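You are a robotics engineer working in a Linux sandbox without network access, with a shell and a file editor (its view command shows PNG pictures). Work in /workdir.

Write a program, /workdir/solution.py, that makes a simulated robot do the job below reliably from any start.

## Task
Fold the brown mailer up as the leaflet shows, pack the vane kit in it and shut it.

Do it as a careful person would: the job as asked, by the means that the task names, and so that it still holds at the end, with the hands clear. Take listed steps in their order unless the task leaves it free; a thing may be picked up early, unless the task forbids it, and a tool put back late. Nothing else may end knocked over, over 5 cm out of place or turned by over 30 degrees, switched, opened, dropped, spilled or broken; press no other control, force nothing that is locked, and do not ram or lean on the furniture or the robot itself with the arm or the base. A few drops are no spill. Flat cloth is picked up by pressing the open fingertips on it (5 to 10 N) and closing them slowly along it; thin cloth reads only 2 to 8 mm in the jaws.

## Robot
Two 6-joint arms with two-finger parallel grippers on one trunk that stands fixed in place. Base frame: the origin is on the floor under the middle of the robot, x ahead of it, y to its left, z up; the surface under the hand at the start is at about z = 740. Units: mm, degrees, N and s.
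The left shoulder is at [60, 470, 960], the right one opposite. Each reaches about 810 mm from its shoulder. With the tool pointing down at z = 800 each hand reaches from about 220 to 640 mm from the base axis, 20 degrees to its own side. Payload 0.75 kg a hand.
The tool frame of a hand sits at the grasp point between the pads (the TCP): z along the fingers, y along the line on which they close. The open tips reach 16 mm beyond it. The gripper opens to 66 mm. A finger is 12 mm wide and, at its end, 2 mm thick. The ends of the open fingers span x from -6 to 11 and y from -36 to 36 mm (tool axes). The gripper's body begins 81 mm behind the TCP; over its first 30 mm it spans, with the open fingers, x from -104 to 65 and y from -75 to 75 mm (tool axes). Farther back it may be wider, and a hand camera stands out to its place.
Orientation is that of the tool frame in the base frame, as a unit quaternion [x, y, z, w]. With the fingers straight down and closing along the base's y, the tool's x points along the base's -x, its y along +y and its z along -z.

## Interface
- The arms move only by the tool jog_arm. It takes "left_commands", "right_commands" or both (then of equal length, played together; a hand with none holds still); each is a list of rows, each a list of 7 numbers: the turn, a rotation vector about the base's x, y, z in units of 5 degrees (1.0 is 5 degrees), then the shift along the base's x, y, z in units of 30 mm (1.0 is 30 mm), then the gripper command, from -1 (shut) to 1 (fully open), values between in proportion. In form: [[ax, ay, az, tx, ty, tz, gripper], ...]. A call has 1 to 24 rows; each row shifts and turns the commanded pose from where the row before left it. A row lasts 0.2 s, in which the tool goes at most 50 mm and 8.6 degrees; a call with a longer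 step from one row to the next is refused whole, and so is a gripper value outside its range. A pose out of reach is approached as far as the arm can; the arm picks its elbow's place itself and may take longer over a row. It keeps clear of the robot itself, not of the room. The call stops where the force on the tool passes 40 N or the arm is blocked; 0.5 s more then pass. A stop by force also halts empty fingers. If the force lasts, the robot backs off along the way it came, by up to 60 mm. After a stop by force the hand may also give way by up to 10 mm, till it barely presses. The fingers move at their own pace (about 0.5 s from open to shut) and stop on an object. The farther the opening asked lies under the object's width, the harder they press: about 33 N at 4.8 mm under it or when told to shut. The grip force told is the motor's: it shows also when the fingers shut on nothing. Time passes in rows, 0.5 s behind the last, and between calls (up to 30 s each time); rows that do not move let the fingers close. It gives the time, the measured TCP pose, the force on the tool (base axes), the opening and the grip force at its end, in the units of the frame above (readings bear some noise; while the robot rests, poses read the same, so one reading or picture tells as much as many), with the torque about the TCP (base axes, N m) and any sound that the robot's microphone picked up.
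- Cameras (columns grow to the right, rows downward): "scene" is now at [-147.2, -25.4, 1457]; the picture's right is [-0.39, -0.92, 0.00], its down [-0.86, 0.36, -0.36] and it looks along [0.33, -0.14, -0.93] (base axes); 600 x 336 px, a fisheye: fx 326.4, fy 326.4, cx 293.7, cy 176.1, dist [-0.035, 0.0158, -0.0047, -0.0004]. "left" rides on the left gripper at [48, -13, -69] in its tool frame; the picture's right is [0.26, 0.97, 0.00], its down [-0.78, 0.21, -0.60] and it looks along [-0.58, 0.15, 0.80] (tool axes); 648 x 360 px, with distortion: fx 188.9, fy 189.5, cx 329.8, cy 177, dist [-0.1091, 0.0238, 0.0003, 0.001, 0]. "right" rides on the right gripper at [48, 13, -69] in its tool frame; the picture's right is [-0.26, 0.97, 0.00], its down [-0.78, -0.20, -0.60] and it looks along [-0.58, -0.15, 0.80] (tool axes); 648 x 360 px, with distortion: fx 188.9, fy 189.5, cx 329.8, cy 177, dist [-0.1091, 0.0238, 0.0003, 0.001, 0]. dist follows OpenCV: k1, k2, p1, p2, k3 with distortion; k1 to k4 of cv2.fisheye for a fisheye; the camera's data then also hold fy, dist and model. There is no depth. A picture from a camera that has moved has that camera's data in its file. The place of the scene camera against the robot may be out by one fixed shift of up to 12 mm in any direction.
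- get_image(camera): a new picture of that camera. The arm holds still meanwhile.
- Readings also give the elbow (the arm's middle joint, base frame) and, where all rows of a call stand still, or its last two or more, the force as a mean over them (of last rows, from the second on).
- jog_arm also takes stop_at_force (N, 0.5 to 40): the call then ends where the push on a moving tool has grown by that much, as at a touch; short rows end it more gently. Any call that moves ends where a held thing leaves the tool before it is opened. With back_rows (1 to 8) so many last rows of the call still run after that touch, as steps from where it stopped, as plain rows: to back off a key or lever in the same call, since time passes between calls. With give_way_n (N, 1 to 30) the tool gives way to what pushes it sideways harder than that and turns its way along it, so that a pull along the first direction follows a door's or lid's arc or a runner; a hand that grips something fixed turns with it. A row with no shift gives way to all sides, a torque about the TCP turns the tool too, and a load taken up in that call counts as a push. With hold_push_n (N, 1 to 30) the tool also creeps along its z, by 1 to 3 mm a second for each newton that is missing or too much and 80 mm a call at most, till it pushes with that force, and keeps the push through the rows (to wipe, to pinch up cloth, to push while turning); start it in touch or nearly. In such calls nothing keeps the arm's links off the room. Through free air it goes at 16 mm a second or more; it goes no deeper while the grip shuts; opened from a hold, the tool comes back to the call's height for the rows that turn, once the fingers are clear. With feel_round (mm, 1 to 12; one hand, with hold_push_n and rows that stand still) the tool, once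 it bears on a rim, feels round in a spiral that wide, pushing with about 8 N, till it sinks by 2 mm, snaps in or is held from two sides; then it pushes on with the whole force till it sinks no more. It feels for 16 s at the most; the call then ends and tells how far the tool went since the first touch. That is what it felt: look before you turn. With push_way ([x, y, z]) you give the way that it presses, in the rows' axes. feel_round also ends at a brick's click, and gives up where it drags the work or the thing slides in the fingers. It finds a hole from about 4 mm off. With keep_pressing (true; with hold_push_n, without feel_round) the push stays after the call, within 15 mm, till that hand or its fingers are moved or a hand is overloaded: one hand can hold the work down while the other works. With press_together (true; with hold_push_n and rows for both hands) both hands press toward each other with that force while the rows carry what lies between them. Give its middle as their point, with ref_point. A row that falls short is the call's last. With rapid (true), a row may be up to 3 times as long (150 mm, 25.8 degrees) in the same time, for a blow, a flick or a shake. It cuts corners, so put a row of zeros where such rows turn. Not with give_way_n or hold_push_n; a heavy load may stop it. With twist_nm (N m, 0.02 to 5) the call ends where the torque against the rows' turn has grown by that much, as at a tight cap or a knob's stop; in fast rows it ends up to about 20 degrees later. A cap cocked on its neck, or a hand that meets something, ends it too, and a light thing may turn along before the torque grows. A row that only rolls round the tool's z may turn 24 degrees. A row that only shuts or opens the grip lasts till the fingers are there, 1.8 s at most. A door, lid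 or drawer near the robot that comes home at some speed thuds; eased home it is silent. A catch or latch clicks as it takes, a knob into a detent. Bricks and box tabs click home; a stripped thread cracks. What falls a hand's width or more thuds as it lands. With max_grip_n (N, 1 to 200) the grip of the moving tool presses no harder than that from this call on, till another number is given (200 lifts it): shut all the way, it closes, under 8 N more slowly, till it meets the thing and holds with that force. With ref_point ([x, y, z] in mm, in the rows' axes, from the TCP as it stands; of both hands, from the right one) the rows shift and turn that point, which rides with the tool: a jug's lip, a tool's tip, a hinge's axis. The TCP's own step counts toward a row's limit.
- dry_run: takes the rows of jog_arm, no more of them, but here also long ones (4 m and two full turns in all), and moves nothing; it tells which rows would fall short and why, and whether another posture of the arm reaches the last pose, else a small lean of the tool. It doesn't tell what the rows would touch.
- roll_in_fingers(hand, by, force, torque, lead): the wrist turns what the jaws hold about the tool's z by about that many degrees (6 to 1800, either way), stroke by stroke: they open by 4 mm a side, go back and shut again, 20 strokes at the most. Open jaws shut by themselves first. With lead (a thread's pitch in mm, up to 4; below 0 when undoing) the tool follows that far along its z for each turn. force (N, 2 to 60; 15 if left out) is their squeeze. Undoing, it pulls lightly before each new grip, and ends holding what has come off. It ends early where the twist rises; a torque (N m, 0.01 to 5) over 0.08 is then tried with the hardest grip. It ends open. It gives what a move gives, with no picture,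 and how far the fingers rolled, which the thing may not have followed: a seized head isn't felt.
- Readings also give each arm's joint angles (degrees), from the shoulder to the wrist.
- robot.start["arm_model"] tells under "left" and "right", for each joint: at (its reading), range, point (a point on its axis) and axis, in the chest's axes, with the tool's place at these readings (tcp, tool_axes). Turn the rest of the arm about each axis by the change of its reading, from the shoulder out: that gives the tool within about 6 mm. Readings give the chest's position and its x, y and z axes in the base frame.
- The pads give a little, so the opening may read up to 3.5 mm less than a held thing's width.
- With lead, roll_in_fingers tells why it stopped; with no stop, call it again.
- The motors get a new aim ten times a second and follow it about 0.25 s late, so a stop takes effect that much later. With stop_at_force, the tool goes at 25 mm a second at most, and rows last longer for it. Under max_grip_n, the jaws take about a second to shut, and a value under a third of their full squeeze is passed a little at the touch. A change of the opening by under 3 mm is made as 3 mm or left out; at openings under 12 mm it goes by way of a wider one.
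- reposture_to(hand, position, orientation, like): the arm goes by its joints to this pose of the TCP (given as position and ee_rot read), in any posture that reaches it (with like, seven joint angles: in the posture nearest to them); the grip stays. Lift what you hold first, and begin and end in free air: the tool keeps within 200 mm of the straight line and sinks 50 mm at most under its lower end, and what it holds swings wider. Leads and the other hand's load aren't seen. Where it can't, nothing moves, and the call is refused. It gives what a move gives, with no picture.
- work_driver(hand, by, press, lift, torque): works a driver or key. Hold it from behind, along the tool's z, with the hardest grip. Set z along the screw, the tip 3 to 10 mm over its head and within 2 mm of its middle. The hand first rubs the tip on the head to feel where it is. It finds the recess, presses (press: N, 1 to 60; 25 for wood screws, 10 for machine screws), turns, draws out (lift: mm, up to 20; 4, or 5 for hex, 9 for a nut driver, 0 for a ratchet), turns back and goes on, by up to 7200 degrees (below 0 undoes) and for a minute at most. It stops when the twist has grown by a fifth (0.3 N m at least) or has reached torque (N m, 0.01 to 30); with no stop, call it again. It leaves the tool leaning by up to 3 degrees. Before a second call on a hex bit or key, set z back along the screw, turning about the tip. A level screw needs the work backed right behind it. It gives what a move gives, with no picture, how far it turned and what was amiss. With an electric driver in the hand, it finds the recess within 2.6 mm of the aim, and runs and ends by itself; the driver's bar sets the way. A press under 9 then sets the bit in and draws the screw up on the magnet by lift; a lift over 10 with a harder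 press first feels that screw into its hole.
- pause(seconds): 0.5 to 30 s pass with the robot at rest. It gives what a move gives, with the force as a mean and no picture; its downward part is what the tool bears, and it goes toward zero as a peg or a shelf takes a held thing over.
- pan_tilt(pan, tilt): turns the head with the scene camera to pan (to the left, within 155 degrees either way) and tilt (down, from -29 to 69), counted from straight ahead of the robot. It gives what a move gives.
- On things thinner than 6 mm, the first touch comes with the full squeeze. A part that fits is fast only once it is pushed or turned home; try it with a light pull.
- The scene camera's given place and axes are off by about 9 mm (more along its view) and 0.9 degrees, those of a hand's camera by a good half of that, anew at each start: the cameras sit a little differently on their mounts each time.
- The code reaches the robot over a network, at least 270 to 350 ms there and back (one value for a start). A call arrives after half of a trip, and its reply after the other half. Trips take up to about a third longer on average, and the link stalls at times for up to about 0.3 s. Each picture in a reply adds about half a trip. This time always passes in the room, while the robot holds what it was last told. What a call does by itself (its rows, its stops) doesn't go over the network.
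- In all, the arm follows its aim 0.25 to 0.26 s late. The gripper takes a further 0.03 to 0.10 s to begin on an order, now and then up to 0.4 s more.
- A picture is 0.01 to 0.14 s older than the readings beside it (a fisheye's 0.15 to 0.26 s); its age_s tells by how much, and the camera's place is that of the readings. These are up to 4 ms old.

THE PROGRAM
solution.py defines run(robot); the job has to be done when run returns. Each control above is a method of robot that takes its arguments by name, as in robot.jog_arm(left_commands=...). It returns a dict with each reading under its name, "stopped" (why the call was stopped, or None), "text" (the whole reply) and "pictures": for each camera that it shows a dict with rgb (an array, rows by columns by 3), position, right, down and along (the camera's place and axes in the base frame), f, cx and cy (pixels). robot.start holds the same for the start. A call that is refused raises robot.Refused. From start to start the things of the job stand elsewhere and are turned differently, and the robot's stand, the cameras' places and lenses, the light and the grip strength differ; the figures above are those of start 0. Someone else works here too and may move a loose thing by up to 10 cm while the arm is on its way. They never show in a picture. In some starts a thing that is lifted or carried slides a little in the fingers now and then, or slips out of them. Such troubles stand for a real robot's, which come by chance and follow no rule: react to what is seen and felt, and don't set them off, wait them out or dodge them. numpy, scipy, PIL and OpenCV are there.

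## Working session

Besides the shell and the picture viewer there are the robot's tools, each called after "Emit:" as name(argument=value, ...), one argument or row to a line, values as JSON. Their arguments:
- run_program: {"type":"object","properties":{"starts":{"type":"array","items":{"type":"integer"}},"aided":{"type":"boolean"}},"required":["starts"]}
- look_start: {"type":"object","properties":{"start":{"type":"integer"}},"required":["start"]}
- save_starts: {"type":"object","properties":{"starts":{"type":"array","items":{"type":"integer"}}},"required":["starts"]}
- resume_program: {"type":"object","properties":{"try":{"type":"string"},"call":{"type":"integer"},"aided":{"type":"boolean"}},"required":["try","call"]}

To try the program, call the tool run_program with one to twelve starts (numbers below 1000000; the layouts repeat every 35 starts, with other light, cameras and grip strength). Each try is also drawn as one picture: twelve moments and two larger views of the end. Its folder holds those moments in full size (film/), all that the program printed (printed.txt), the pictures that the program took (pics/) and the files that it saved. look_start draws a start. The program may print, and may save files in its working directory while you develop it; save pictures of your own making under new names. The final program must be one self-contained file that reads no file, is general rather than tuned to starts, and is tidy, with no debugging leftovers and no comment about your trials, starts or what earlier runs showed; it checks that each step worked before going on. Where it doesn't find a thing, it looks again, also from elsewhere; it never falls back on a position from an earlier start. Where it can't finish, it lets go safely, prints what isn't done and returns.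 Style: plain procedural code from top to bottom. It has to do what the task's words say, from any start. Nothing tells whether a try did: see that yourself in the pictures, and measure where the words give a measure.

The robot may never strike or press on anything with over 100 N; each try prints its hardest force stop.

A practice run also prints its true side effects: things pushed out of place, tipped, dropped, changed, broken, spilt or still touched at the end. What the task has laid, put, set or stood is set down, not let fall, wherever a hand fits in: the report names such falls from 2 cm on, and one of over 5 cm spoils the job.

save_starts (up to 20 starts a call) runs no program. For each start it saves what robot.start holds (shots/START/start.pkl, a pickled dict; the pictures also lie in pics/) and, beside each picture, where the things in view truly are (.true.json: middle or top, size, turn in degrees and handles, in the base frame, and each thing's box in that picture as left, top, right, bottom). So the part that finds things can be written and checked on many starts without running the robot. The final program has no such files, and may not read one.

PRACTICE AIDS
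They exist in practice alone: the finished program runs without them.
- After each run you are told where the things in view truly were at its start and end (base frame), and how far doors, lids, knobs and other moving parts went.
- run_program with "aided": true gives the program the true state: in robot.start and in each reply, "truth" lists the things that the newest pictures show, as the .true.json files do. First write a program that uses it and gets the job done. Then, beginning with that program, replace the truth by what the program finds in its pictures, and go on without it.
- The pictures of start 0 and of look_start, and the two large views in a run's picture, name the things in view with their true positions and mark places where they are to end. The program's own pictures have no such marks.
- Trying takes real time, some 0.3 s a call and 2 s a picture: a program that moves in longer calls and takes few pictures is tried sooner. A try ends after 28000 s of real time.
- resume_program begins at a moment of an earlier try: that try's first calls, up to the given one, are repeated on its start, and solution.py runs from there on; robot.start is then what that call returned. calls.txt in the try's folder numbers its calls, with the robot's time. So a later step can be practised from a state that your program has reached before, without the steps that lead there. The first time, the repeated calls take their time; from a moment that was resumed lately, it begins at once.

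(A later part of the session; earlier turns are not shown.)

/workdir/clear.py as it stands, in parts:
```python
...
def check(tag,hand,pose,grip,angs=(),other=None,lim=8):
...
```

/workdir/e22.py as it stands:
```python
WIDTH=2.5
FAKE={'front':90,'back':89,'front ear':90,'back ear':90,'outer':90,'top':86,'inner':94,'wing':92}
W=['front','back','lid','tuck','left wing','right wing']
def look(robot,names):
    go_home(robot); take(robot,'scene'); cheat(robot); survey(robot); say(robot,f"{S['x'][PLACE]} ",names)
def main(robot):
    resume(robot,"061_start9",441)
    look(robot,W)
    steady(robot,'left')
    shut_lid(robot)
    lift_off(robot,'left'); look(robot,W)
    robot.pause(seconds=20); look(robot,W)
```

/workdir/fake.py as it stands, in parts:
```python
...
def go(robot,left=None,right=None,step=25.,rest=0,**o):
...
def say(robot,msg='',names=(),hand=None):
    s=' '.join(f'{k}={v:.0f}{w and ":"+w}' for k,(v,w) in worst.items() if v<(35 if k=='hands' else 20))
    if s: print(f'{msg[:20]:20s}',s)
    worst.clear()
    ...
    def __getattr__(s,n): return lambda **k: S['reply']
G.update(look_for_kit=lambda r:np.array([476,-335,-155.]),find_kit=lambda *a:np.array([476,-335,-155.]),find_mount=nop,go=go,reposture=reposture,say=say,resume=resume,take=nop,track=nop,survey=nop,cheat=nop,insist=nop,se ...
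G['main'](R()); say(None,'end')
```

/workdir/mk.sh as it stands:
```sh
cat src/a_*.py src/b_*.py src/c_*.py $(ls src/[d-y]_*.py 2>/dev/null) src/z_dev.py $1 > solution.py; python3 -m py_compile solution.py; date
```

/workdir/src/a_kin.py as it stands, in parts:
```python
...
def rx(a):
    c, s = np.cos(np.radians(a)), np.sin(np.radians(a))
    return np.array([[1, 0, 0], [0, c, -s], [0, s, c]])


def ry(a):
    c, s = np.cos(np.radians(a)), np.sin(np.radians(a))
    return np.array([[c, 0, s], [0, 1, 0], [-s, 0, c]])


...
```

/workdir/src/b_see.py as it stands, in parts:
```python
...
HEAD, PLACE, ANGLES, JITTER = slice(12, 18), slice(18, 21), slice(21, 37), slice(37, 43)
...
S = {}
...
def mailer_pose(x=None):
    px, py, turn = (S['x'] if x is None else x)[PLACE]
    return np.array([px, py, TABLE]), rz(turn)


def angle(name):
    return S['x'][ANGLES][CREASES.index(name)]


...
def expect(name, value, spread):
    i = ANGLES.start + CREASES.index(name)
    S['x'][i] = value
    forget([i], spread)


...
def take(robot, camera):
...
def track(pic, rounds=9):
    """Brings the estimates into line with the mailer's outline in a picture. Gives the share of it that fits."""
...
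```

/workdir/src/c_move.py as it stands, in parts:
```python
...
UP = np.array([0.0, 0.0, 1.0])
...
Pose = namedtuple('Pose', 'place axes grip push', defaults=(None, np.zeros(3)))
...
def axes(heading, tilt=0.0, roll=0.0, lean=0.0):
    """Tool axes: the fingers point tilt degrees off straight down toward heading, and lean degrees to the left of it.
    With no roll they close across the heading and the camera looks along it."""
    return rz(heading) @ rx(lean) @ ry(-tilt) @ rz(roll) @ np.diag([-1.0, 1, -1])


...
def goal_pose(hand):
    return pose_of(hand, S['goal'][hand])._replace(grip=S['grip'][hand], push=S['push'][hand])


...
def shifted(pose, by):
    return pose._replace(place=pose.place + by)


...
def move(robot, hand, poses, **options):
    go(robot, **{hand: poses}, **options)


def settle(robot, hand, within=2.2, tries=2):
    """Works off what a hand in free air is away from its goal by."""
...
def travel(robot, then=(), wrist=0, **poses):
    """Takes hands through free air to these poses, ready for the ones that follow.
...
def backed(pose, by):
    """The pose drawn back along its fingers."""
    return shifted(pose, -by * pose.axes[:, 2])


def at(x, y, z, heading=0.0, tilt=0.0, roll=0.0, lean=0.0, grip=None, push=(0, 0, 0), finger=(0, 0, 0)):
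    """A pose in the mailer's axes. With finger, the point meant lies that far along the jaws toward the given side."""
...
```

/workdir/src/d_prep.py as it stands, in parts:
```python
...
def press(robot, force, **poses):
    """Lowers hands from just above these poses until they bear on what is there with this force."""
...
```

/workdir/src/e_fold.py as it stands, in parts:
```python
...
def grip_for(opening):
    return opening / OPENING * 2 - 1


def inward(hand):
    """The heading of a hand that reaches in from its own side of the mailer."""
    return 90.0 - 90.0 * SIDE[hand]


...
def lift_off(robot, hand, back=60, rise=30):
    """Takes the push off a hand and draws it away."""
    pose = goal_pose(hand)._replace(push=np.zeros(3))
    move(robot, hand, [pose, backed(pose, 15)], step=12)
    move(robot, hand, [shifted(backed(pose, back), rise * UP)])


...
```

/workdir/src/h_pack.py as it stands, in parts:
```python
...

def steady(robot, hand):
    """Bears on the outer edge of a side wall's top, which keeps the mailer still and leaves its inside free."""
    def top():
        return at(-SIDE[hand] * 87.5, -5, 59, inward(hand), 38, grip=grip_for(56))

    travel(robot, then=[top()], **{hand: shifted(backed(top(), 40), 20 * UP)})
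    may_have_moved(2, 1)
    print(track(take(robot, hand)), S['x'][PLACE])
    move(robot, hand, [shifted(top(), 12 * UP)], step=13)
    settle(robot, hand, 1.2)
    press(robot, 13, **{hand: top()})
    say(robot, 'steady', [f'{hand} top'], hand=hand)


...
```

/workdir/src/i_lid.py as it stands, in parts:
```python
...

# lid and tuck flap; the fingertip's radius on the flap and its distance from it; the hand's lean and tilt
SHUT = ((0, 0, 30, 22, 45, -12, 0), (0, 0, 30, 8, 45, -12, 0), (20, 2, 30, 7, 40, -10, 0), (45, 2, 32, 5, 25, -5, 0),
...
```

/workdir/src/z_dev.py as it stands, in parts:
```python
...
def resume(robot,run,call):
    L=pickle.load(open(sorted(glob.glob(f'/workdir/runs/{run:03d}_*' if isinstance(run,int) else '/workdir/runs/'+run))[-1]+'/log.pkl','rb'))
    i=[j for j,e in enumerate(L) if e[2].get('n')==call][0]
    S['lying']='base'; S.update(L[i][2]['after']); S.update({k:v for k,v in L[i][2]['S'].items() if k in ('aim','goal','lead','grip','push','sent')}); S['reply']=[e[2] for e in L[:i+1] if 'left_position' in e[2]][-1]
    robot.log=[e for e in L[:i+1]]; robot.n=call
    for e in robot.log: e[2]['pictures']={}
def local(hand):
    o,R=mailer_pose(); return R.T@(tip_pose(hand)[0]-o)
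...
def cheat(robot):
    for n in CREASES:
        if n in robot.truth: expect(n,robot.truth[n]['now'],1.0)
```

```bash
cd /workdir && python3 - <<'E'
s=open('src/i_lid.py').read()
i=s.index('# lid and tuck flap')
s=s[:i]+'''# lid and tuck flap; the fingertip's radius on the flap and its distance from it; the hand's tilt and push
SHUT = ((0, 0, 30, 22, -12, 0), (0, 0, 30, 8, -12, 0), (20, 2, 30, 7, -10, 0), (45, 2, 32, 5, -5, 0),
        (70, 2, 35, 3, 0, 0), (88, 4, 36, 3, 3, 1), (88, 25, 36, 3, 8, 4), (86, 45, 36, 3.5, 12, 6),
        (84, 60, 36, 4, 15, 7), (81, 71, 36, 4.5, 17, 7), (76, 81, 35, 4.5, 19, 7), (69, 90, 34, 4.5, 20, 7),
        (61, 99, 34, 5, 20, 7), (57, 108, 34, 5, 20, 7), (63, 107, 33, 5, 20, 7), (70, 102, 31, 5, 20, 6))


def shut_way():
    """A fingertip on the tuck flap lowers the lid, bends the flap over the front wall's edge and leads it in behind it."""
    origin, frame = mailer_pose()
    way = []
    for lid, tuck, radius, off, tilt, push in SHUT:
        turns = np.radians(np.cumsum([90 + lid, tuck, -90]))
        ways = np.array([0 * turns, np.cos(turns), np.sin(turns)])
        place = [-40 + max(50 - lid, 0) * (tuck < 9), 53, 54.25] + ways @ [101.6, radius, off]
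        way.append(Pose(origin + frame @ place, frame @ ry(45) @ axes(90, tilt), -1.0, -push * frame @ ways[:, 2]))
    return way


def shut_lid(robot):
    W = ['front', 'lid', 'tuck']
    way = shut_way()
    travel(robot, then=way, right=shifted(way[0], [0, -150, 20]))
    print(track(take(robot, 'right')), S['x'][PLACE], angle('back'), angle('lid'))
    way = shut_way()
    move(robot, 'right', [shifted(way[0], [0, -100, 20]), way[0]])
    move(robot, 'right', way[1:6], step=7)
    brace = goal_pose('left')
    for p in way[6:]:
        go(robot, right=[p], left=[brace._replace(push=brace.push - 0.5 * p.push * [1, 1, 0])], step=7)
        say(robot, f"{local('left')}", W, hand='right')
    move(robot, 'right', [way[-1]._replace(push=np.zeros(3))], step=7)
    go(robot, left=[brace], right=[at(-30, -65, 70, 90, 20, 0, 45), at(20, -50, 120, 90, 10, 0, 20), at(20, -25, 110, 90, 5, 0, 16)], step=12)
    say(robot, 'free', W, hand='right')
    take(robot, 'right')
    move(robot, 'right', [at(20, -25, 85, 90, 5, 0, 16), at(20, -30, 66, 90, 5, 0, 16)], step=8)
    say(robot, '', W, hand='right')
    press(robot, 12, right=at(20, -30, 55, 90, 5, 0, 16))
    say(robot, 'pressed', W, hand='right')
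    S['reply'] = robot.pause(seconds=8)
    lift_off(robot, 'right', 40, 0)
    say(robot, 'free', W, hand='right')
    for name, value in (('lid', 88), ('tuck', 90)):
        expect(name, value, 4)
'''
open('src/i_lid.py','w').write(s)
s=open('src/h_pack.py').read()
s=s.replace("def steady(robot, hand):","def steady(robot, hand, force=13):").replace("press(robot, 13, **{hand: top()})","press(robot, force, **{hand: top()})")
s=s.replace("inward(hand), 38, grip=grip_for(56))","inward(hand), 40, grip=grip_for(60))")
open('src/h_pack.py','w').write(s)
s=open('e22.py').read().replace("steady(robot,'left')","steady(robot,'left',25)")
open('e22.py','w').write(s)
s=open('fake.py').read().replace("G.update(look_for_kit","G.update(local=nop,look_for_kit")
open('fake.py','w').write(s)
E
python3 fake.py e22.py "[389,-1,-87]"; sh mk.sh e22.py
```

```text
1.0                  r.box=6:d405/tuck
1.0                  r.box=14:rail/right outer
1.0                  r.sing=19 r.box=13:rail/right outer
1.0                  r.sing=18 r.box=14:rail/right outer
1.0                  r.sing=16 r.box=15:d405/right wing
1.0                  r.sing=13 r.box=17:d405/right wing
1.0                  r.sing=11
1.0                  r.sing=10
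1.0                  r.sing=12
1.0                  r.sing=13 r.box=13:d405/right wing
free                 r.joint=-57:[  59   29  106  232   -6 -167] r.sing=9 r.box=13:d405/right wing
                     r.joint=-14:[  53   36   85  189  -44 -135] r.box=6:d405/tuck
pressed              r.joint=-14:[  53   37   85  189  -42 -135] r.box=5:d405/tuck
free                 r.joint=-14:[  53   37   85  189  -42 -135] r.box=6:d405/tuck
   reposture right [ 31.  -6. 111.   0.  75.   1.]
[389.  -1. -87.]     r.joint=-14:[  53   32   87  189  -46 -135]
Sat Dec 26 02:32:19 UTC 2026
```

```bash
cd /workdir && cp src/i_lid.py /tmp/i0.py && cp src/h_pack.py /tmp/h0.py && for cfg in "25 -40 45" "30 -35 45" "22 -30 48" "30 -40 50"; do set -- $cfg; sed "s/ry(45)/ry($1)/; s/\[-40 + max/[$2 + max/; s/at(-30, -65, 70, 90, 20, 0, 45)/at($2, -65, 70, 90, 20, 0, $1)/" /tmp/i0.py > src/i_lid.py; sed "s/inward(hand), 40, grip=grip_for(60)/inward(hand), $3, grip=grip_for(60)/" /tmp/h0.py > src/h_pack.py; echo "== $cfg"; python3 fake.py e22.py "[389,-1,-87]" | sed 's/r.box=[0-9]*:d405.tuck//' | sort -u | head -14; done; cp /tmp/i0.py src/i_lid.py; cp /tmp/h0.py src/h_pack.py
```

```text
== 25 -40 45
                     
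1.0                  hands=32:d405/rail
1.0                  r.joint=18:[40 64 11 27 99 40] r.reach=-1  hands=27:d405/rail
free                 
pressed              
== 30 -35 45
                     
1.0                  
1.0                  r.sing=19
free                 
pressed              
== 22 -30 48
                     
1.0                  r.joint=18:[ 40  64  11  25 101  40] r.reach=-1 
free                 
pressed              
== 30 -40 50
                     
1.0                  
1.0                  r.sing=20
free                 
pressed              
```

```bash
cd /workdir && sed "s/ry(45)/ry(30)/; s/\[-40 + max/[-33 + max/; s/at(-30, -65, 70, 90, 20, 0, 45)/at(-30, -65, 70, 90, 20, 0, 30)/" /tmp/i0.py > src/i_lid.py; sed "s/87.5, -5, 59, inward(hand), 40, grip=grip_for(60)/86.5, -5, 59, inward(hand), 43, grip=grip_for(60)/" /tmp/h0.py > src/h_pack.py; python3 fake.py e22.py "[389,-1,-87]" | sed 's/r.box=[0-9]*:d405.tuck//' | sort -u; sh mk.sh e22.py
```

```text
                     
1.0                  
1.0                  r.sing=18
1.0                  r.sing=19
1.0                  r.sing=20
free                 
pressed              
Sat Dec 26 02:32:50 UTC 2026
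```

Emit:
resume_program(
  try="061_start9",
  call=441,
  aided=true,
)

```text
start 9: the program ran to its end; ended at 980 s after 48 calls; force stops 0; side effects: none; picture: runs/063_start9/film.png
truly, at the start (base frame, mm): brown mailer middle [349.0, 27.0, 741.0], turned -67.0 degrees; vane kit middle [481.0, -197.0, 753.0], turned -141.0 degrees; brown mailer inside top [352.0, 29.0, 743.0], turned -67.0 degrees; brown mailer right front ear middle [319.0, -102.0, 741.0], turned to -0.0 degrees (shut 90.0, open 0.0); brown mailer left outer wall middle [304.0, 133.0, 741.0], turned to -0.0 degrees (shut 90.0, open 0.0); brown mailer left wall top middle [292.0, 160.0, 741.0], turned to 0.0 degrees (shut 90.0, open 0.0); brown mailer left back ear middle [378.0, 156.0, 741.0], turned to 0.0 degrees (shut 90.0, open 0.0); brown mailer left inner wall middle [281.0, 187.0, 741.0], turned to 0.0 degrees (shut 90.0, open 0.0); brown mailer right wall top middle [405.0, -106.0, 741.0], turned to 0.0 degrees (shut 90.0, open 0.0); brown mailer right inner wall middle [416.0, -133.0, 741.0], turned to 0.0 degrees (shut 90.0, open 0.0); brown mailer right outer wall middle [393.0, -79.0, 741.0], turned to -0.0 degrees (shut 90.0, open 0.0); brown mailer left front ear middle [235.0, 96.0, 741.0], turned to -0.0 degrees (shut 90.0, open 0.0); brown mailer back wall middle [422.0, 58.0, 741.0], turned to -0.0 degrees (shut 90.0, open 0.0); brown mailer front wall middle [276.0, -4.0, 741.0], turned to 0.0 degrees (shut 90.0, open 0.0); brown mailer left lid wing middle [456.0, 177.0, 741.0], turned to 0.0 degrees (shut 90.0, open 0.0); brown mailer right back ear middle [462.0, -42.0, 741.0], turned to 0.0 degrees (shut 90.0, open 0.0)
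truly, at the end (base frame, mm): brown mailer middle [403.0, -4.0, 741.0], turned -80.0 degrees; vane kit middle [408.0, -9.0, 756.0], turned -83.0 degrees; brown mailer inside top [407.0, -3.0, 743.0], turned -80.0 degrees; brown mailer right lid wing middle [414.0, -79.0, 809.0], turned to 91.9 degrees (shut 90.0, open 0.0); brown mailer left lid wing middle [387.0, 71.0, 809.0], turned to 91.5 degrees (shut 90.0, open 0.0); brown mailer left wall top middle [387.0, 80.0, 795.0], turned to 85.1 degrees (shut 90.0, open 0.0); brown mailer right wall top middle [418.0, -88.0, 795.0], turned to 85.5 degrees (shut 90.0, open 0.0); brown mailer right front ear middle [389.0, -93.0, 766.0], turned to 89.4 degrees (shut 90.0, open 0.0); brown mailer left outer wall middle [387.0, 83.0, 768.0], turned to 89.5 degrees (shut 90.0, open 0.0); brown mailer tuck flap middle [349.0, -14.0, 858.0], turned to 23.4 degrees (shut 90.0, open 0.0); brown mailer right inner wall middle [417.0, -84.0, 769.0], turned to 93.7 degrees (shut 90.0, open 0.0); brown mailer lid middle [412.0, -2.0, 824.0], turned to 53.6 degrees (shut 90.0, open 0.0); brown mailer front wall middle [351.0, -13.0, 768.0], turned to 90.2 degrees (shut 90.0, open 0.0); brown mailer back wall middle [454.0, 5.0, 768.0], turned to 91.2 degrees (shut 90.0, open 0.0)
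truly, parts that move: brown mailer right front ear turns from 90 (shut) to 0 (open) degrees: -0 at the start, -0 to 89.5 on the way, 89.4 at the end; brown mailer left outer wall turns from 90 (shut) to 0 (open) degrees: -0 at the start, -0 to 90.5 on the way, 89.5 at the end; brown mailer left wall top turns from 90 (shut) to 0 (open) degrees: 0 at the start, 0 to 85.1 on the way, 85.1 at the end; brown mailer left back ear turns from 90 (shut) to 0 (open) degrees: 0 at the start, 0 to 90.1 on the way, 90.1 at the end; brown mailer left inner wall turns from 90 (shut) to 0 (open) degrees: 0 at the start, 0 to 94.1 on the way, 94.1 at the end; brown mailer right wall top turns from 90 (shut) to 0 (open) degrees: 0 at the start, 0 to 85.7 on the way, 85.5 at the end; brown mailer right inner wall turns from 90 (shut) to 0 (open) degrees: 0 at the start, 0 to 93.7 on the way, 93.7 at the end; brown mailer right outer wall turns from 90 (shut) to 0 (open) degrees: -0 at the start, -0 to 89.5 on the way, 89.5 at the end
[445] [388.8  -0.8 -87.2]  front=90 back=90 lid=0 tuck=0 lw=92 rw=92 M389,-1,-87,0
0.9661016949152542 [389.3  -2.3 -87.4]
[453] steady lt=85 M389,-1,-87,0 tip[-88.8  -4.4  57. ] lag[-2.3  0.6 -2. ] F[-2.9, 3.3, 27.3]
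0.9496644295302014 [389.8  -1.3 -87.3] 89.90520041639098 -0.004662513418988868
[459] [-88.3  -4.2  56.7] front=90 lid=87 tuck=20 M389,-1,-87,0 tip[-32.5 -84.1  47.8] lag[ 0.5 -1.2  1.3] F[-1.5, -2.5, 7.7]
[460] [-88.   -4.4  56.6] front=92 lid=86 tuck=41 M389,-1,-87,0 tip[-32.2 -79.2  38.8] lag[ 0.8 -1.4 -1.5] F[-3.8, -0.7, 8.9]
[461] [-88.1  -4.3  56.5] front=92 lid=86 tuck=50 M389,-1,-87,0 tip[-32.4 -75.3  35.9] lag[ 0.6 -2.9 -2.2] F[-8.4, -2.1, 7.7]
[462] [-89.4  -4.3  55.2] front=92 lid=86 tuck=55 M391,-2,-86,0 tip[-31.2 -72.9  35.4] lag[ 1.8 -4.7 -5.1] F[-8.6, 1.1, 4.1]
[463] [-89.9  -3.7  54.9] front=92 lid=85 tuck=58 M396,-2,-84,0 tip[-28.1 -67.9  34.9] lag[  4.9  -4.5 -13.5] F[-9.3, -0.5, 0.8]
[464] [-90.8  -4.   53.6] front=92 lid=86 tuck=56 M401,-3,-81,0 tip[-26.4 -61.   42.8] lag[  6.6  -2.8 -17.7] F[-6.0, -2.8, -0.5]
[465] [-91.   -4.2  53.2] front=91 lid=86 tuck=30 M403,-4,-80,0 tip[-25.5 -46.8  61.3] lag[  7.5   5.3 -11.9] F[-1.8, -1.6, -1.6]
[466] [-91.   -4.2  53.1] front=91 lid=84 tuck=29 M403,-4,-80,0 tip[-24.2 -37.7  67.2] lag[  8.8   8.1 -10.9] F[-1.3, 1.0, -0.5]
[467] [-91.   -4.4  53.1] front=91 lid=83 tuck=29 M403,-4,-80,0 tip[-26.3 -36.1  68.8] lag[ 6.7 12.1  0. ] F[0.5, 0.9, 2.4]
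[468] [-91.   -4.5  53.1] front=91 lid=86 tuck=29 M403,-4,-80,0 tip[-27.4 -39.2  62.2] lag[ 5.6 12.6  3.2] F[0.5, 0.4, 2.0]
[470] free front=91 lid=58 tuck=30 M403,-4,-80,0 tip[ 18.8 -25.8 112. ] lag[-1.2 -0.8  2. ] F[-2.4, -4.1, 0.9]
[472]  front=91 lid=82 tuck=29 M403,-4,-80,0 tip[ 19.6 -30.   69. ] lag[-0.4 -0.   3. ] F[0.1, -0.4, 3.5]
[475] pressed front=90 lid=88 tuck=16 M403,-4,-80,0 tip[ 19.3 -30.8  58.4] lag[-0.7 -0.8  3.4] F[1.0, -0.7, 12.2]
[478] free front=90 lid=72 tuck=22 M403,-4,-80,0 tip[ 32.6 -35.2  84.8] lag[ 1.6 -1.7 -8.5] F[4.0, 6.4, -1.4]
[484] [401.7  -2.6 -80. ]  front=90 back=91 lid=54 tuck=23 lw=92 rw=92 M403,-4,-80,0
[489] [403.3  -2.7 -79.7]  front=90 back=91 lid=54 tuck=23 lw=92 rw=92 M403,-4,-80,0
```

```bash
cd /workdir && python3 - <<'E'
s=open('src/i_lid.py').read()
i=s.index('# lid and tuck flap')
s=s[:i]+'''def on_tuck(x, lid, tuck, radius, off, turn, grip=None, push=0.0):
    """A pose at this radius on the tuck flap and this far off its outer face, for given bends of lid and flap."""
    origin, frame = mailer_pose()
    turns = np.radians(np.cumsum([90 + lid, tuck, -90]))
    ways = np.array([0 * turns, np.cos(turns), np.sin(turns)])
    return Pose(origin + frame @ ([x, 53, 54.25] + ways @ [101.6, radius, off]), frame @ turn, grip, -push * frame @ ways[:, 2])


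def tuck_grip(lid, tuck, opening=0.0, radius=19.0):
    return on_tuck(-8, lid, tuck, radius, 0, rx(lid + tuck) @ axes(180, 20), grip_for(opening))


def bend_tuck(robot):
    """The right hand takes the tuck flap from above and turns it forward while the lid leans back."""
    W = ['back', 'lid', 'tuck']
    bends = [(0, 0), (-3, 25), (-10, 50), (-20, 75), (-32, 100), (-42, 118), (-50, 132)]
    travel(robot, then=[tuck_grip(*b) for b in bends], right=backed(tuck_grip(0, 0, 44), 60))
    print(track(take(robot, 'right')), S['x'][PLACE], angle('back'), angle('lid'))
    move(robot, 'right', [backed(tuck_grip(0, 0, 44), 50), tuck_grip(0, 0, 36)], step=15)
    settle(robot, 'right')
    move(robot, 'right', [tuck_grip(0, 0)], rest=2)
    say(robot, f"{S['reply']['right_gripper_width']}", W, hand='right')
    for b in bends[1:]:
        move(robot, 'right', [tuck_grip(*b)], step=8)
        say(robot, f"{S['reply']['right_gripper_width']} {S['reply']['right_torque']}", W, hand='right')
    S['reply'] = robot.pause(seconds=8)
    move(robot, 'right', [tuck_grip(*b) for b in ((-35, 110), (-15, 90), (0, 78))], step=10)
    say(robot, f"{S['reply']['right_gripper_width']}", W, hand='right')
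    move(robot, 'right', [tuck_grip(0, 78, 24)], rest=1)
    move(robot, 'right', [tuck_grip(0, 78, 24, 70)], step=12)
    say(robot, 'free', W, hand='right')


# lid and tuck flap; the fingertip's radius on the flap and its distance from it; the hand's tilt and push
SHUT = ((0, 80, 26, 25, 10, 0), (0, 82, 26, 4, 10, 0), (15, 86, 27, 3, 12, 0.5), (30, 90, 28, 3, 16, 1), (45, 96, 30, 4, 20, 2),
        (55, 107, 32, 5, 22, 3), (63, 107, 32, 5, 22, 3), (70, 102, 30, 5, 22, 3))


def shut_way():
    """A fingertip on the tuck flap lowers the lid and leads the flap in behind the front wall."""
    return [on_tuck(-30 + max(45 - lid, 0), lid, tuck, radius, off, ry(28) @ axes(90, tilt), -1.0, push)
            for lid, tuck, radius, off, tilt, push in SHUT]


def shut_lid(robot):
    W = ['front', 'lid', 'tuck']
    way = shut_way()
    travel(robot, then=way, right=shifted(way[0], [0, -10, 20]))
    print(track(take(robot, 'right')), S['x'][PLACE], angle('back'), angle('lid'))
    way = shut_way()
    move(robot, 'right', [way[0]])
    brace = goal_pose('left')
    for p in way[1:]:
        go(robot, right=[p], left=[brace._replace(push=brace.push - 0.5 * p.push * [1, 1, 0])], step=7)
        say(robot, f"{local('left')}", W, hand='right')
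    move(robot, 'right', [way[-1]._replace(push=np.zeros(3))], step=7)
    go(robot, left=[brace], right=[at(-30, -65, 70, 90, 20, 0, 30), at(20, -50, 120, 90, 10, 0, 20), at(20, -25, 110, 90, 5, 0, 16)], step=12)
    say(robot, 'free', W, hand='right')
    take(robot, 'right')
    move(robot, 'right', [at(20, -25, 85, 90, 5, 0, 16), at(20, -30, 66, 90, 5, 0, 16)], step=8)
    say(robot, '', W, hand='right')
    press(robot, 12, right=at(20, -30, 55, 90, 5, 0, 16))
    say(robot, 'pressed', W, hand='right')
    S['reply'] = robot.pause(seconds=8)
    lift_off(robot, 'right', 40, 0)
    say(robot, 'free', W, hand='right')
    for name, value in (('lid', 88), ('tuck', 90)):
        expect(name, value, 4)
'''
open('src/i_lid.py','w').write(s)
s=open('e22.py').read().replace("steady(robot,'left',25)","steady(robot,'left',18); bend_tuck(robot); cheat(robot)")
open('e22.py','w').write(s)
E
python3 fake.py e22.py "[389,-1,-87]"; sh mk.sh e22.py
cat > /tmp/c1.py <<'E'
import sys; sys.path.insert(0,'/workdir')
from clear import *
import clear,glob
G=clear.__dict__
for f in sorted(glob.glob('/workdir/src/[d-y]_*.py')): exec(open(f).read(),G)
S['x'][PLACE]=[389,-1,-87]
A={'front':90,'back':89,'front ear':90,'back ear':90,'outer':90,'top':86,'inner':94,'wing':92}
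for b in [(0, 0), (-20, 75), (-32, 100), (-42, 118), (-50, 132),(0,78)]:
    check(b,'right',G['tuck_grip'](*b),-1,A|{'lid':b[0],'tuck':b[1]},lim=25)
E
python3 /tmp/c1.py
```

```text
2.5 [0.02, 0.01, -0. hands=32:d405/d405
2.5 [0.02, 0.01, -0. hands=15:d405/d405 r.box=10:cam/right wing
2.5 [0.02, 0.01, -0. hands=26:d405/d405 r.box=7:cam/right wing
2.5 [0.02, 0.01, -0. r.box=6:cam/lid
2.5                  hands=20:d405/d405 r.box=6:cam/right wing
free                 r.chest=-13:motor
1.0                  r.chest=-9:motor
                     r.box=6:d405/tuck
pressed              r.box=5:d405/tuck
free                 r.box=6:d405/tuck
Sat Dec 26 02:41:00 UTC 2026
(0, 0) [ 47.  48.  42.  15.  76. -48.]  finger/tuck:1
(-20, 75) [ 59.  33.  90. -81.  27.  22.]  finger/tuck:0
(-32, 100) [  60.   39.   91. -112.   36.   49.]  finger/tuck:1
(-42, 118) [  59.   44.   90. -124.   44.   58.]  finger/tuck:1 cam/right wing:12
(-50, 132) [  59.   49.   88. -131.   50.   62.]  finger/tuck:1 cam/right wing:5 rail/right inner:17 rail/right top:17
(0, 78) [  67.   37.  100. -120.   51.   57.]  finger/tuck:0
```

```bash
cd /workdir && python3 - <<'E'
s=open('src/i_lid.py').read()
s=s.replace("on_tuck(-8, lid, tuck, radius, 0, rx(lid + tuck) @ axes(180, 20)","on_tuck(-16, lid, tuck, radius, 0, rx(lid + tuck) @ axes(180, 14)")
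s=s.replace("(-42, 118), (-50, 132)]","(-42, 116), (-50, 130)]")
s=s.replace("((-35, 110), (-15, 90), (0, 78))","((-35, 108), (-22, 88), (-12, 76))").replace("tuck_grip(0, 78, 24)","tuck_grip(-12, 76, 24)").replace("tuck_grip(0, 78, 24, 70)","tuck_grip(-12, 76, 24, 62)")
s=s.replace("SHUT = ((0, 80, 26, 25, 10, 0), (0, 82, 26, 4, 10, 0),","SHUT = ((-8, 78, 26, 25, 10, 0), (-5, 80, 26, 4, 10, 0),")
open('src/i_lid.py','w').write(s)
s=open('src/h_pack.py').read()
s=s.replace("86.5, -5, 59, inward(hand), 43, grip=grip_for(60)","83, -5, 61, inward(hand), 62, grip=grip_for(60)")
open('src/h_pack.py','w').write(s)
E
python3 fake.py e22.py "[389,-1,-87]"; sh mk.sh e22.py; sed -i 's/(-50, 132),(0,78)/(-50,130),(-12,76)/' /tmp/c1.py; python3 /tmp/c1.py
```

```text
2.5                  r.joint=18:[ 48  57  11  10 101 -42] r.reach=-1
2.5 [0.02, 0.01, -0. r.box=19:cam/right wing
2.5 [0.02, 0.01, -0. r.box=10:cam/right wing
2.5 [0.02, 0.01, -0. r.box=8:cam/right wing
2.5                  r.box=10:cam/right wing
                     r.box=6:d405/tuck
pressed              r.box=5:d405/tuck
free                 r.box=6:d405/tuck
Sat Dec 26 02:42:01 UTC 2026
(0, 0) [ 49.  61.  15.  10.  94. -43.]  finger/tuck:1
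(-20, 75) [ 62.  36.  83. -71.  36.  13.]  finger/tuck:1
(-32, 100) [ 62.  42.  85. -99.  41.  37.]  finger/tuck:1
(-42, 118) [  62.   47.   84. -112.   47.   47.]  finger/tuck:1 cam/right wing:23
(-50, 130) [  61.   51.   82. -117.   51.   51.]  finger/tuck:1 cam/right wing:17 finger/lid:24
(-12, 76) [ 65.  37.  88. -91.  41.  32.]  finger/tuck:1
```

```bash
cd /workdir && python3 - <<'E'
s=open('src/i_lid.py').read()
s=s.replace("on_tuck(-16, lid, tuck, radius, 0, rx(lid + tuck) @ axes(180, 14)","on_tuck(-19, lid, tuck, radius, 0, rx(lid + tuck) @ axes(180, tilt)")
s=s.replace("opening=0.0, radius=19.0):","opening=0.0, radius=19.0, tilt=17.0):")
s=s.replace("right=backed(tuck_grip(0, 0, 44), 60))","right=tuck_grip(0, 0, 44, 75, 32))").replace("[backed(tuck_grip(0, 0, 44), 50), tuck_grip(0, 0, 36)]","[tuck_grip(0, 0, 44, 65, 30), tuck_grip(0, 0, 36)]")
open('src/i_lid.py','w').write(s)
E
python3 fake.py e22.py "[389,-1,-87]"; sh mk.sh e22.py
```

```text
2.5 [0.02, 0.01, -0. r.box=17:cam/right wing
2.5 [0.02, 0.01, -0. r.box=8:cam/right wing
2.5 [0.02, 0.01, -0. r.box=5:cam/tuck
2.5                  r.box=7:cam/right wing
                     r.box=6:d405/tuck
pressed              r.box=5:d405/tuck
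free                 r.box=6:d405/tuck
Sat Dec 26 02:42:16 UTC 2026
```

Emit:
resume_program(
  try="061_start9",
  call=441,
  aided=true,
)

```text
start 9: the program ran to its end; ended at 1009 s after 59 calls; force stops 0; side effects: none; picture: runs/064_start9/film.png
truly, at the start (base frame, mm): brown mailer middle [349.0, 27.0, 741.0], turned -67.0 degrees; vane kit middle [481.0, -197.0, 753.0], turned -141.0 degrees; brown mailer inside top [352.0, 29.0, 743.0], turned -67.0 degrees; brown mailer right front ear middle [319.0, -102.0, 741.0], turned to -0.0 degrees (shut 90.0, open 0.0); brown mailer left outer wall middle [304.0, 133.0, 741.0], turned to -0.0 degrees (shut 90.0, open 0.0); brown mailer left wall top middle [292.0, 160.0, 741.0], turned to 0.0 degrees (shut 90.0, open 0.0); brown mailer left back ear middle [378.0, 156.0, 741.0], turned to 0.0 degrees (shut 90.0, open 0.0); brown mailer left inner wall middle [281.0, 187.0, 741.0], turned to 0.0 degrees (shut 90.0, open 0.0); brown mailer right wall top middle [405.0, -106.0, 741.0], turned to 0.0 degrees (shut 90.0, open 0.0); brown mailer right inner wall middle [416.0, -133.0, 741.0], turned to 0.0 degrees (shut 90.0, open 0.0); brown mailer right outer wall middle [393.0, -79.0, 741.0], turned to -0.0 degrees (shut 90.0, open 0.0); brown mailer left front ear middle [235.0, 96.0, 741.0], turned to -0.0 degrees (shut 90.0, open 0.0); brown mailer back wall middle [422.0, 58.0, 741.0], turned to -0.0 degrees (shut 90.0, open 0.0); brown mailer front wall middle [276.0, -4.0, 741.0], turned to 0.0 degrees (shut 90.0, open 0.0); brown mailer left lid wing middle [456.0, 177.0, 741.0], turned to 0.0 degrees (shut 90.0, open 0.0); brown mailer right back ear middle [462.0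, -42.0, 741.0], turned to 0.0 degrees (shut 90.0, open 0.0)
truly, at the end (base frame, mm): brown mailer middle [392.0, -2.0, 741.0], turned -85.0 degrees; vane kit middle [397.0, -8.0, 756.0], turned -88.0 degrees; brown mailer inside top [396.0, -2.0, 743.0], turned -85.0 degrees; brown mailer left lid wing middle [436.0, 78.0, 850.0], turned to 91.5 degrees (shut 90.0, open 0.0); brown mailer right lid wing middle [449.0, -74.0, 850.0], turned to 91.8 degrees (shut 90.0, open 0.0); brown mailer left wall top middle [385.0, 83.0, 795.0], turned to 86.0 degrees (shut 90.0, open 0.0); brown mailer right wall top middle [400.0, -87.0, 795.0], turned to 85.7 degrees (shut 90.0, open 0.0); brown mailer right front ear middle [370.0, -90.0, 767.0], turned to 89.4 degrees (shut 90.0, open 0.0); brown mailer left outer wall middle [385.0, 86.0, 768.0], turned to 89.5 degrees (shut 90.0, open 0.0); brown mailer left inner wall middle [385.0, 79.0, 769.0], turned to 93.2 degrees (shut 90.0, open 0.0); brown mailer right inner wall middle [400.0, -83.0, 769.0], turned to 93.5 degrees (shut 90.0, open 0.0); brown mailer right back ear middle [429.0, -84.0, 766.0], turned to 89.4 degrees (shut 90.0, open 0.0); brown mailer tuck flap middle [457.0, 3.0, 904.0], turned to 74.6 degrees (shut 90.0, open 0.0); brown mailer lid middle [460.0, 4.0, 843.0], turned to -18.8 degrees (shut 90.0, open 0.0); brown mailer front wall middle [340.0, -7.0, 768.0], turned to 89.3 degrees (shut 90.0, open 0.0); brown mailer back wall middle [445.0, 2.0, 768.0], turned to 90.5 degrees (shut 90.0, open 0.0)
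truly, parts that move: brown mailer right front ear turns from 90 (shut) to 0 (open) degrees: -0 at the start, -0 to 89.4 on the way, 89.4 at the end; brown mailer left outer wall turns from 90 (shut) to 0 (open) degrees: -0 at the start, -0 to 90.5 on the way, 89.5 at the end; brown mailer left wall top turns from 90 (shut) to 0 (open) degrees: 0 at the start, 0 to 87.3 on the way, 86 at the end; brown mailer left back ear turns from 90 (shut) to 0 (open) degrees: 0 at the start, 0 to 90.5 on the way, 90.5 at the end; brown mailer left inner wall turns from 90 (shut) to 0 (open) degrees: 0 at the start, 0 to 94 on the way, 93.2 at the end; brown mailer right wall top turns from 90 (shut) to 0 (open) degrees: 0 at the start, 0 to 85.7 on the way, 85.7 at the end; brown mailer right inner wall turns from 90 (shut) to 0 (open) degrees: 0 at the start, 0 to 93.5 on the way, 93.5 at the end; brown mailer right outer wall turns from 90 (shut) to 0 (open) degrees: -0 at the start, -0 to 89.5 on the way, 89.5 at the end
9,-1,-87,0 tip[-18.4  51.9 172.8] lag[ 0.6  0.7 -0.5] F[2.5, 3.1, 6.9]
[459] 1.8 [0.01, 0.15, -0.06] back=88 lid=-8 tuck=48 M389,-1,-87,0 tip[-18.2  59.5 167.9] lag[ 0.8  1.1 -1. ] F[0.7, 1.3, 5.2]
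[460] 2.1 [-0.23, 0.15, 0.0] back=86 lid=-13 tuck=70 M391,-2,-86,1 tip[-19.8  70.8 161.7] lag[-0.8 -1.4  1.1] F[-2.4, -2.9, 2.1]
[461] 2.1 [-0.1, 0.24, 0.27] back=85 lid=-23 tuck=95 M392,-2,-85,1 tip[-21.2  88.9 149.8] lag[-2.2 -0.4  2.3] F[-3.3, -2.5, 4.7]
[462] 1.8 [0.04, 0.15, 0.31] back=85 lid=-33 tuck=111 M392,-2,-85,0 tip[-19.  102.5 137.2] lag[ 0.  -0.2  2.2] F[-3.5, -7.8, 5.3]
[463] 1.8 [-0.03, 0.16, 0.36] back=85 lid=-40 tuck=125 M392,-2,-85,0 tip[-18.7 111.8 126.5] lag[ 0.3 -0.3  3.6] F[-2.8, -4.5, 5.7]
[465] 1.8 back=91 lid=-14 tuck=79 M392,-2,-85,0 tip[-18.   59.5 158.4] lag[ 1.   2.5 -3.5] F[4.1, 4.0, 1.6]
[467] free back=91 lid=-17 tuck=75 M392,-2,-85,0 tip[-19.5  16.3 167.5] lag[ -0.5  -2.1 -13.3] F[2.6, 5.1, -1.9]
0.9006622516556292 [390.6  -1.8 -87. ] 89.91362777158704 -17.6204734895774
[471] [-82.5  -0.5  61.6] front=90 lid=-17 tuck=94 M392,-2,-85,0 tip[ 22.2  39.1 163.7] lag[ 2.2  1.3 -2.4] F[4.6, 3.2, 1.1]
[472] [-82.4  -0.5  61.6] front=90 lid=-17 tuck=75 M392,-2,-85,0 tip[  3.   -1.1 141.1] lag[ 3.  -0.7 -9.1] F[4.0, 5.8, -1.0]
[473] [-82.4  -0.5  61.6] front=90 lid=-17 tuck=75 M392,-2,-85,0 tip[-11.7 -23.7 122.9] lag[ 3.3 -0.2 -7.9] F[3.3, 3.8, -0.3]
[474] [-81.3  -1.7  61.7] front=90 lid=-17 tuck=75 M392,-2,-85,0 tip[-26.  -38.4 103.8] lag[ 4.   2.4 -1.5] F[0.6, 0.8, 2.0]
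[475] [-80.7  -3.   61.6] front=90 lid=-17 tuck=75 M392,-2,-85,0 tip[-26.3 -40.   83.3] lag[ 3.7  4.8 -0.3] F[1.3, 0.8, 1.5]
[476] [-80.7  -3.1  61.4] front=90 lid=-17 tuck=75 M392,-2,-85,0 tip[-26.8 -42.8  71.4] lag[3.2 5.2 1.6] F[0.2, 1.6, 1.2]
[477] [-80.6  -3.2  61.5] front=90 lid=-17 tuck=75 M392,-2,-85,0 tip[-27.3 -46.4  60.7] lag[2.7 5.2 0.8] F[-0.1, 0.6, 0.7]
[479] free front=90 lid=-17 tuck=75 M392,-2,-85,0 tip[ 18.8 -24.8 111.4] lag[-1.2  0.2  1.4] F[-3.2, -4.6, 0.3]
[481]  front=90 lid=-17 tuck=75 M392,-2,-85,0 tip[ 21.1 -29.   67.7] lag[1.1 1.  1.7] F[0.5, 0.7, 2.1]
[486] pressed front=88 lid=-19 tuck=75 M392,-2,-85,0 tip[ 30.9 -36.1  31.4] lag[ 10.9  -6.1 -23.6] F[1.4, 1.4, 12.6]
[489] free front=89 lid=-19 tuck=75 M392,-2,-85,0 tip[ 31.4 -34.8  87.6] lag[ 0.4 -1.3 -5.8] F[3.5, 4.4, -2.1]
[495] [394.5  -2.3 -85.6]  front=89 back=90 lid=-19 tuck=75 lw=92 rw=92 M392,-2,-85,0
[500] [394.8  -2.4 -85.6]  front=89 back=90 lid=-19 tuck=75 lw=92 rw=92 M392,-2,-85,0
```

```bash
cd /workdir && python3 - <<'E'
s=open('src/i_lid.py').read()
i=s.index('# lid and tuck flap'); j=s.index('def shut_lid')
s=s[:i]+'''# lid and tuck flap; the fingertip's radius on the flap and its distance from it; the hand's tilt and push
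LOWER = ((-30, 0, 30, 0, 0, 0), (-35, 0, -10, 8, 0, 0), (-10, 0, -15, 8, -4, 0), (15, 0, -15, 7, -4, 0), (40, 0, -15, 4, 0, 0),
         (58, 0, -12, 3, 4, 0), (72, 0, -12, 3, 8, 0))
SHUT = ((45, 0, -12, 6, 8, 0), (28, 0, 0, 10, 10, 0), (30, 76, 26, 14, 12, 0), (34, 80, 27, 3, 16, 1), (45, 95, 30, 4, 20, 2),
        (55, 107, 32, 5, 22, 3), (63, 107, 32, 5, 22, 3), (70, 102, 30, 5, 22, 3))


def lid_way(table):
    """A fingertip lowers the lid, or leads the tuck flap in behind the front wall."""
    return [on_tuck(-30 + max(45 - lid, 0) / 3, lid, tuck, radius, off, ry(32) @ axes(90, tilt), -1.0, push)
            for lid, tuck, radius, off, tilt, push in table]


'''+s[j:]
s=s.replace('''    way = shut_way()
    travel(robot, then=way, right=shifted(way[0], [0, -10, 20]))
    print(track(take(robot, 'right')), S['x'][PLACE], angle('back'), angle('lid'))
    way = shut_way()
    move(robot, 'right', [way[0]])
    brace = goal_pose('left')
    for p in way[1:]:
''','''    travel(robot, then=lid_way(LOWER + SHUT), right=shifted(lid_way(SHUT)[1], 45 * UP))
    print(track(take(robot, 'right')), S['x'][PLACE], angle('back'), angle('lid'))
    move(robot, 'right', lid_way(LOWER)[:2], step=15)
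    move(robot, 'right', lid_way(LOWER)[2:], step=10, rest=8)
    say(robot, 'low', W, hand='right')
    way = lid_way(SHUT)
    move(robot, 'right', way[:3], step=10)
    say(robot, 'up', W, hand='right')
    take(robot, 'right')
    brace = goal_pose('left')
    for p in way[3:]:
''')
open('src/i_lid.py','w').write(s)
s=open('e22.py').read().replace('"061_start9",441','"064_start9",467').replace("    look(robot,W)\n    steady(robot,'left',18); bend_tuck(robot); cheat(robot)\n","    take(robot,'scene'); cheat(robot)\n")
open('e23.py','w').write(s)
E
python3 fake.py e22.py "[389,-1,-87]"; sh mk.sh e23.py; grep -n "" runs/064_start9/calls.txt | sed -n '520,545p' | cut -c1-150
```

```text
2.5 [0.02, 0.01, -0. r.box=17:cam/right wing
2.5 [0.02, 0.01, -0. r.box=8:cam/right wing
2.5 [0.02, 0.01, -0. r.box=5:cam/tuck
2.5                  r.box=7:cam/right wing
low                  r.box=6:cam/tuck
up                   r.box=6:d405/tuck
1.0                  r.sing=20
1.0                  r.sing=17
1.0                  r.sing=15
free                 r.sing=15
                     r.box=6:d405/tuck
pressed              r.box=5:d405/tuck
free                 r.box=6:d405/tuck
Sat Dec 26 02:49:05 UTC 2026
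```

```bash
cd /workdir && grep -E "^ *(465|466|467|468)\b" runs/064_start9/calls.txt | cut -c1-150; sed -i 's/ry(32) @ axes(90, tilt)/ry(32 - tuck \/ 15) @ axes(90, tilt)/' src/i_lid.py; sh mk.sh e23.py
```

```text
465 923.4 s jog_arm
466 925.3 s jog_arm
467 927.0 s jog_arm
468 932.6 s jog_arm
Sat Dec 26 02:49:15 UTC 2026
```

Emit:
resume_program(
  try="064_start9",
  call=467,
  aided=true,
)

```text
start 9: the program ran to its end; ended at 1021 s after 37 calls; force stops 0; side effects: none; picture: runs/065_start9/film.png
truly, at the start (base frame, mm): brown mailer middle [349.0, 27.0, 741.0], turned -67.0 degrees; vane kit middle [481.0, -197.0, 753.0], turned -141.0 degrees; brown mailer inside top [352.0, 29.0, 743.0], turned -67.0 degrees; brown mailer right front ear middle [319.0, -102.0, 741.0], turned to -0.0 degrees (shut 90.0, open 0.0); brown mailer left outer wall middle [304.0, 133.0, 741.0], turned to -0.0 degrees (shut 90.0, open 0.0); brown mailer left wall top middle [292.0, 160.0, 741.0], turned to 0.0 degrees (shut 90.0, open 0.0); brown mailer left back ear middle [378.0, 156.0, 741.0], turned to 0.0 degrees (shut 90.0, open 0.0); brown mailer left inner wall middle [281.0, 187.0, 741.0], turned to 0.0 degrees (shut 90.0, open 0.0); brown mailer right wall top middle [405.0, -106.0, 741.0], turned to 0.0 degrees (shut 90.0, open 0.0); brown mailer right inner wall middle [416.0, -133.0, 741.0], turned to 0.0 degrees (shut 90.0, open 0.0); brown mailer right outer wall middle [393.0, -79.0, 741.0], turned to -0.0 degrees (shut 90.0, open 0.0); brown mailer left front ear middle [235.0, 96.0, 741.0], turned to -0.0 degrees (shut 90.0, open 0.0); brown mailer back wall middle [422.0, 58.0, 741.0], turned to -0.0 degrees (shut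 90.0, open 0.0); brown mailer front wall middle [276.0, -4.0, 741.0], turned to 0.0 degrees (shut 90.0, open 0.0); brown mailer left lid wing middle [456.0, 177.0, 741.0], turned to 0.0 degrees (shut 90.0, open 0.0); brown mailer right back ear middle [462.0, -42.0, 741.0], turned to 0.0 degrees (shut 90.0, open 0.0)
truly, at the end (base frame, mm): brown mailer middle [393.0, -2.0, 741.0], turned -85.0 degrees; vane kit middle [397.0, -8.0, 756.0], turned -88.0 degrees; brown mailer inside top [397.0, -2.0, 743.0], turned -85.0 degrees; brown mailer left lid wing middle [418.0, 77.0, 846.0], turned to 91.6 degrees (shut 90.0, open 0.0); brown mailer left wall top middle [385.0, 83.0, 795.0], turned to 85.5 degrees (shut 90.0, open 0.0); brown mailer right lid wing middle [431.0, -75.0, 846.0], turned to 91.8 degrees (shut 90.0, open 0.0); brown mailer left outer wall middle [385.0, 86.0, 768.0], turned to 89.5 degrees (shut 90.0, open 0.0); brown mailer right wall top middle [400.0, -87.0, 795.0], turned to 85.7 degrees (shut 90.0, open 0.0); brown mailer tuck flap middle [421.0, 0.0, 902.0], turned to 74.7 degrees (shut 90.0, open 0.0); brown mailer right inner wall middle [400.0, -83.0, 769.0], turned to 93.5 degrees (shut 90.0, open 0.0); brown mailer lid middle [444.0, 2.0, 845.0], turned to 0.4 degrees (shut 90.0, open 0.0); brown mailer front wall middle [340.0, -7.0, 768.0], turned to 89.7 degrees (shut 90.0, open 0.0); brown mailer back wall middle [445.0, 2.0, 768.0], turned to 90.4 degrees (shut 90.0, open 0.0)
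truly, parts that move: brown mailer right front ear turns from 90 (shut) to 0 (open) degrees: -0 at the start, -0 to -0 on the way, -0 at the end; brown mailer left outer wall turns from 90 (shut) to 0 (open) degrees: -0 at the start, -0 to 90.5 on the way, 89.5 at the end; brown mailer left wall top turns from 90 (shut) to 0 (open) degrees: 0 at the start, 0 to 86.3 on the way, 85.5 at the end; brown mailer left back ear turns from 90 (shut) to 0 (open) degrees: 0 at the start, 0 to 0 on the way, 0 at the end; brown mailer left inner wall turns from 90 (shut) to 0 (open) degrees: 0 at the start, 0 to 93.9 on the way, 93.7 at the end; brown mailer right wall top turns from 90 (shut) to 0 (open) degrees: 0 at the start, 0 to 85.7 on the way, 85.7 at the end; brown mailer right inner wall turns from 90 (shut) to 0 (open) degrees: 0 at the start, 0 to 93.5 on the way, 93.5 at the end; brown mailer right outer wall turns from 90 (shut) to 0 (open) degrees: -0 at the start, -0 to 89.5 on the way, 89.5 at the end
0.9221311475409836 [391.5  -2.1 -86.8] 90.52264263914377 -17.19809189482338
[474] low front=90 lid=1 tuck=75 M392,-2,-85,0 tip[-26.7 -65.2  92.6] lag[  3.3 -33.9   7.8] F[2.8, 3.3, -1.9]
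[475] up front=90 lid=1 tuck=75 M392,-2,-85,0 tip[-24.5 -58.2 155.9] lag[  0.5 -31.5   7.4] F[3.7, 5.1, -0.5]
[477] [-82.4  -0.9  61.4] front=90 lid=1 tuck=75 M392,-2,-85,0 tip[-23.6 -61.4 142. ] lag[  2.7 -31.7  11.7] F[0.3, 3.2, 0.0]
[478] [-81.4  -1.8  61.7] front=90 lid=1 tuck=75 M392,-2,-85,0 tip[-27.  -70.8 131. ] lag[  3.  -29.6  25.3] F[1.7, 1.4, 1.5]
[479] [-81.3  -3.   61.5] front=90 lid=1 tuck=75 M392,-2,-85,0 tip[-28.  -69.9 110.8] lag[  2.  -25.   27.2] F[0.7, 0.4, 1.3]
[480] [-81.3  -3.1  61.5] front=90 lid=1 tuck=75 M392,-2,-85,0 tip[-28.8 -72.8  98.4] lag[  1.2 -24.8  28.6] F[0.6, 0.8, 2.2]
[481] [-81.3  -3.2  61.5] front=90 lid=1 tuck=75 M392,-2,-85,0 tip[-29.3 -75.7  89.3] lag[  0.7 -24.1  29.3] F[0.3, 0.7, 2.7]
[483] free front=90 lid=1 tuck=75 M392,-2,-85,0 tip[ 21.5 -61.  133. ] lag[  1.5 -36.   23. ] F[-2.1, -4.3, -0.2]
[485]  front=90 lid=1 tuck=75 M392,-2,-85,0 tip[ 18.7 -61.7  96. ] lag[ -1.3 -31.7  30. ] F[1.5, 1.4, 2.0]
[490] pressed front=90 lid=4 tuck=112 M392,-2,-85,0 tip[ 36.5 -74.4  36.4] lag[ 16.5 -44.4 -18.6] F[-0.4, 2.1, 5.5]
[493] free front=90 lid=2 tuck=75 M393,-2,-85,0 tip[ 29.3 -63.7 105.9] lag[ -1.7 -30.3  12.6] F[2.4, 4.4, -1.5]
[499] [393.7  -2.1 -85.5]  front=90 back=90 lid=0 tuck=75 lw=92 rw=92 M393,-2,-85,0
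[504] [394.   -2.3 -85.5]  front=90 back=90 lid=0 tuck=75 lw=92 rw=92 M393,-2,-85,0
```

```bash
cd /workdir && sed -i "s/if k in ('aim','goal','lead','grip','push','sent')/if k in ('goal','lead','grip','push','sent')/" src/z_dev.py && sh mk.sh e23.py
```

```text
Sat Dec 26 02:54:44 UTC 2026
```

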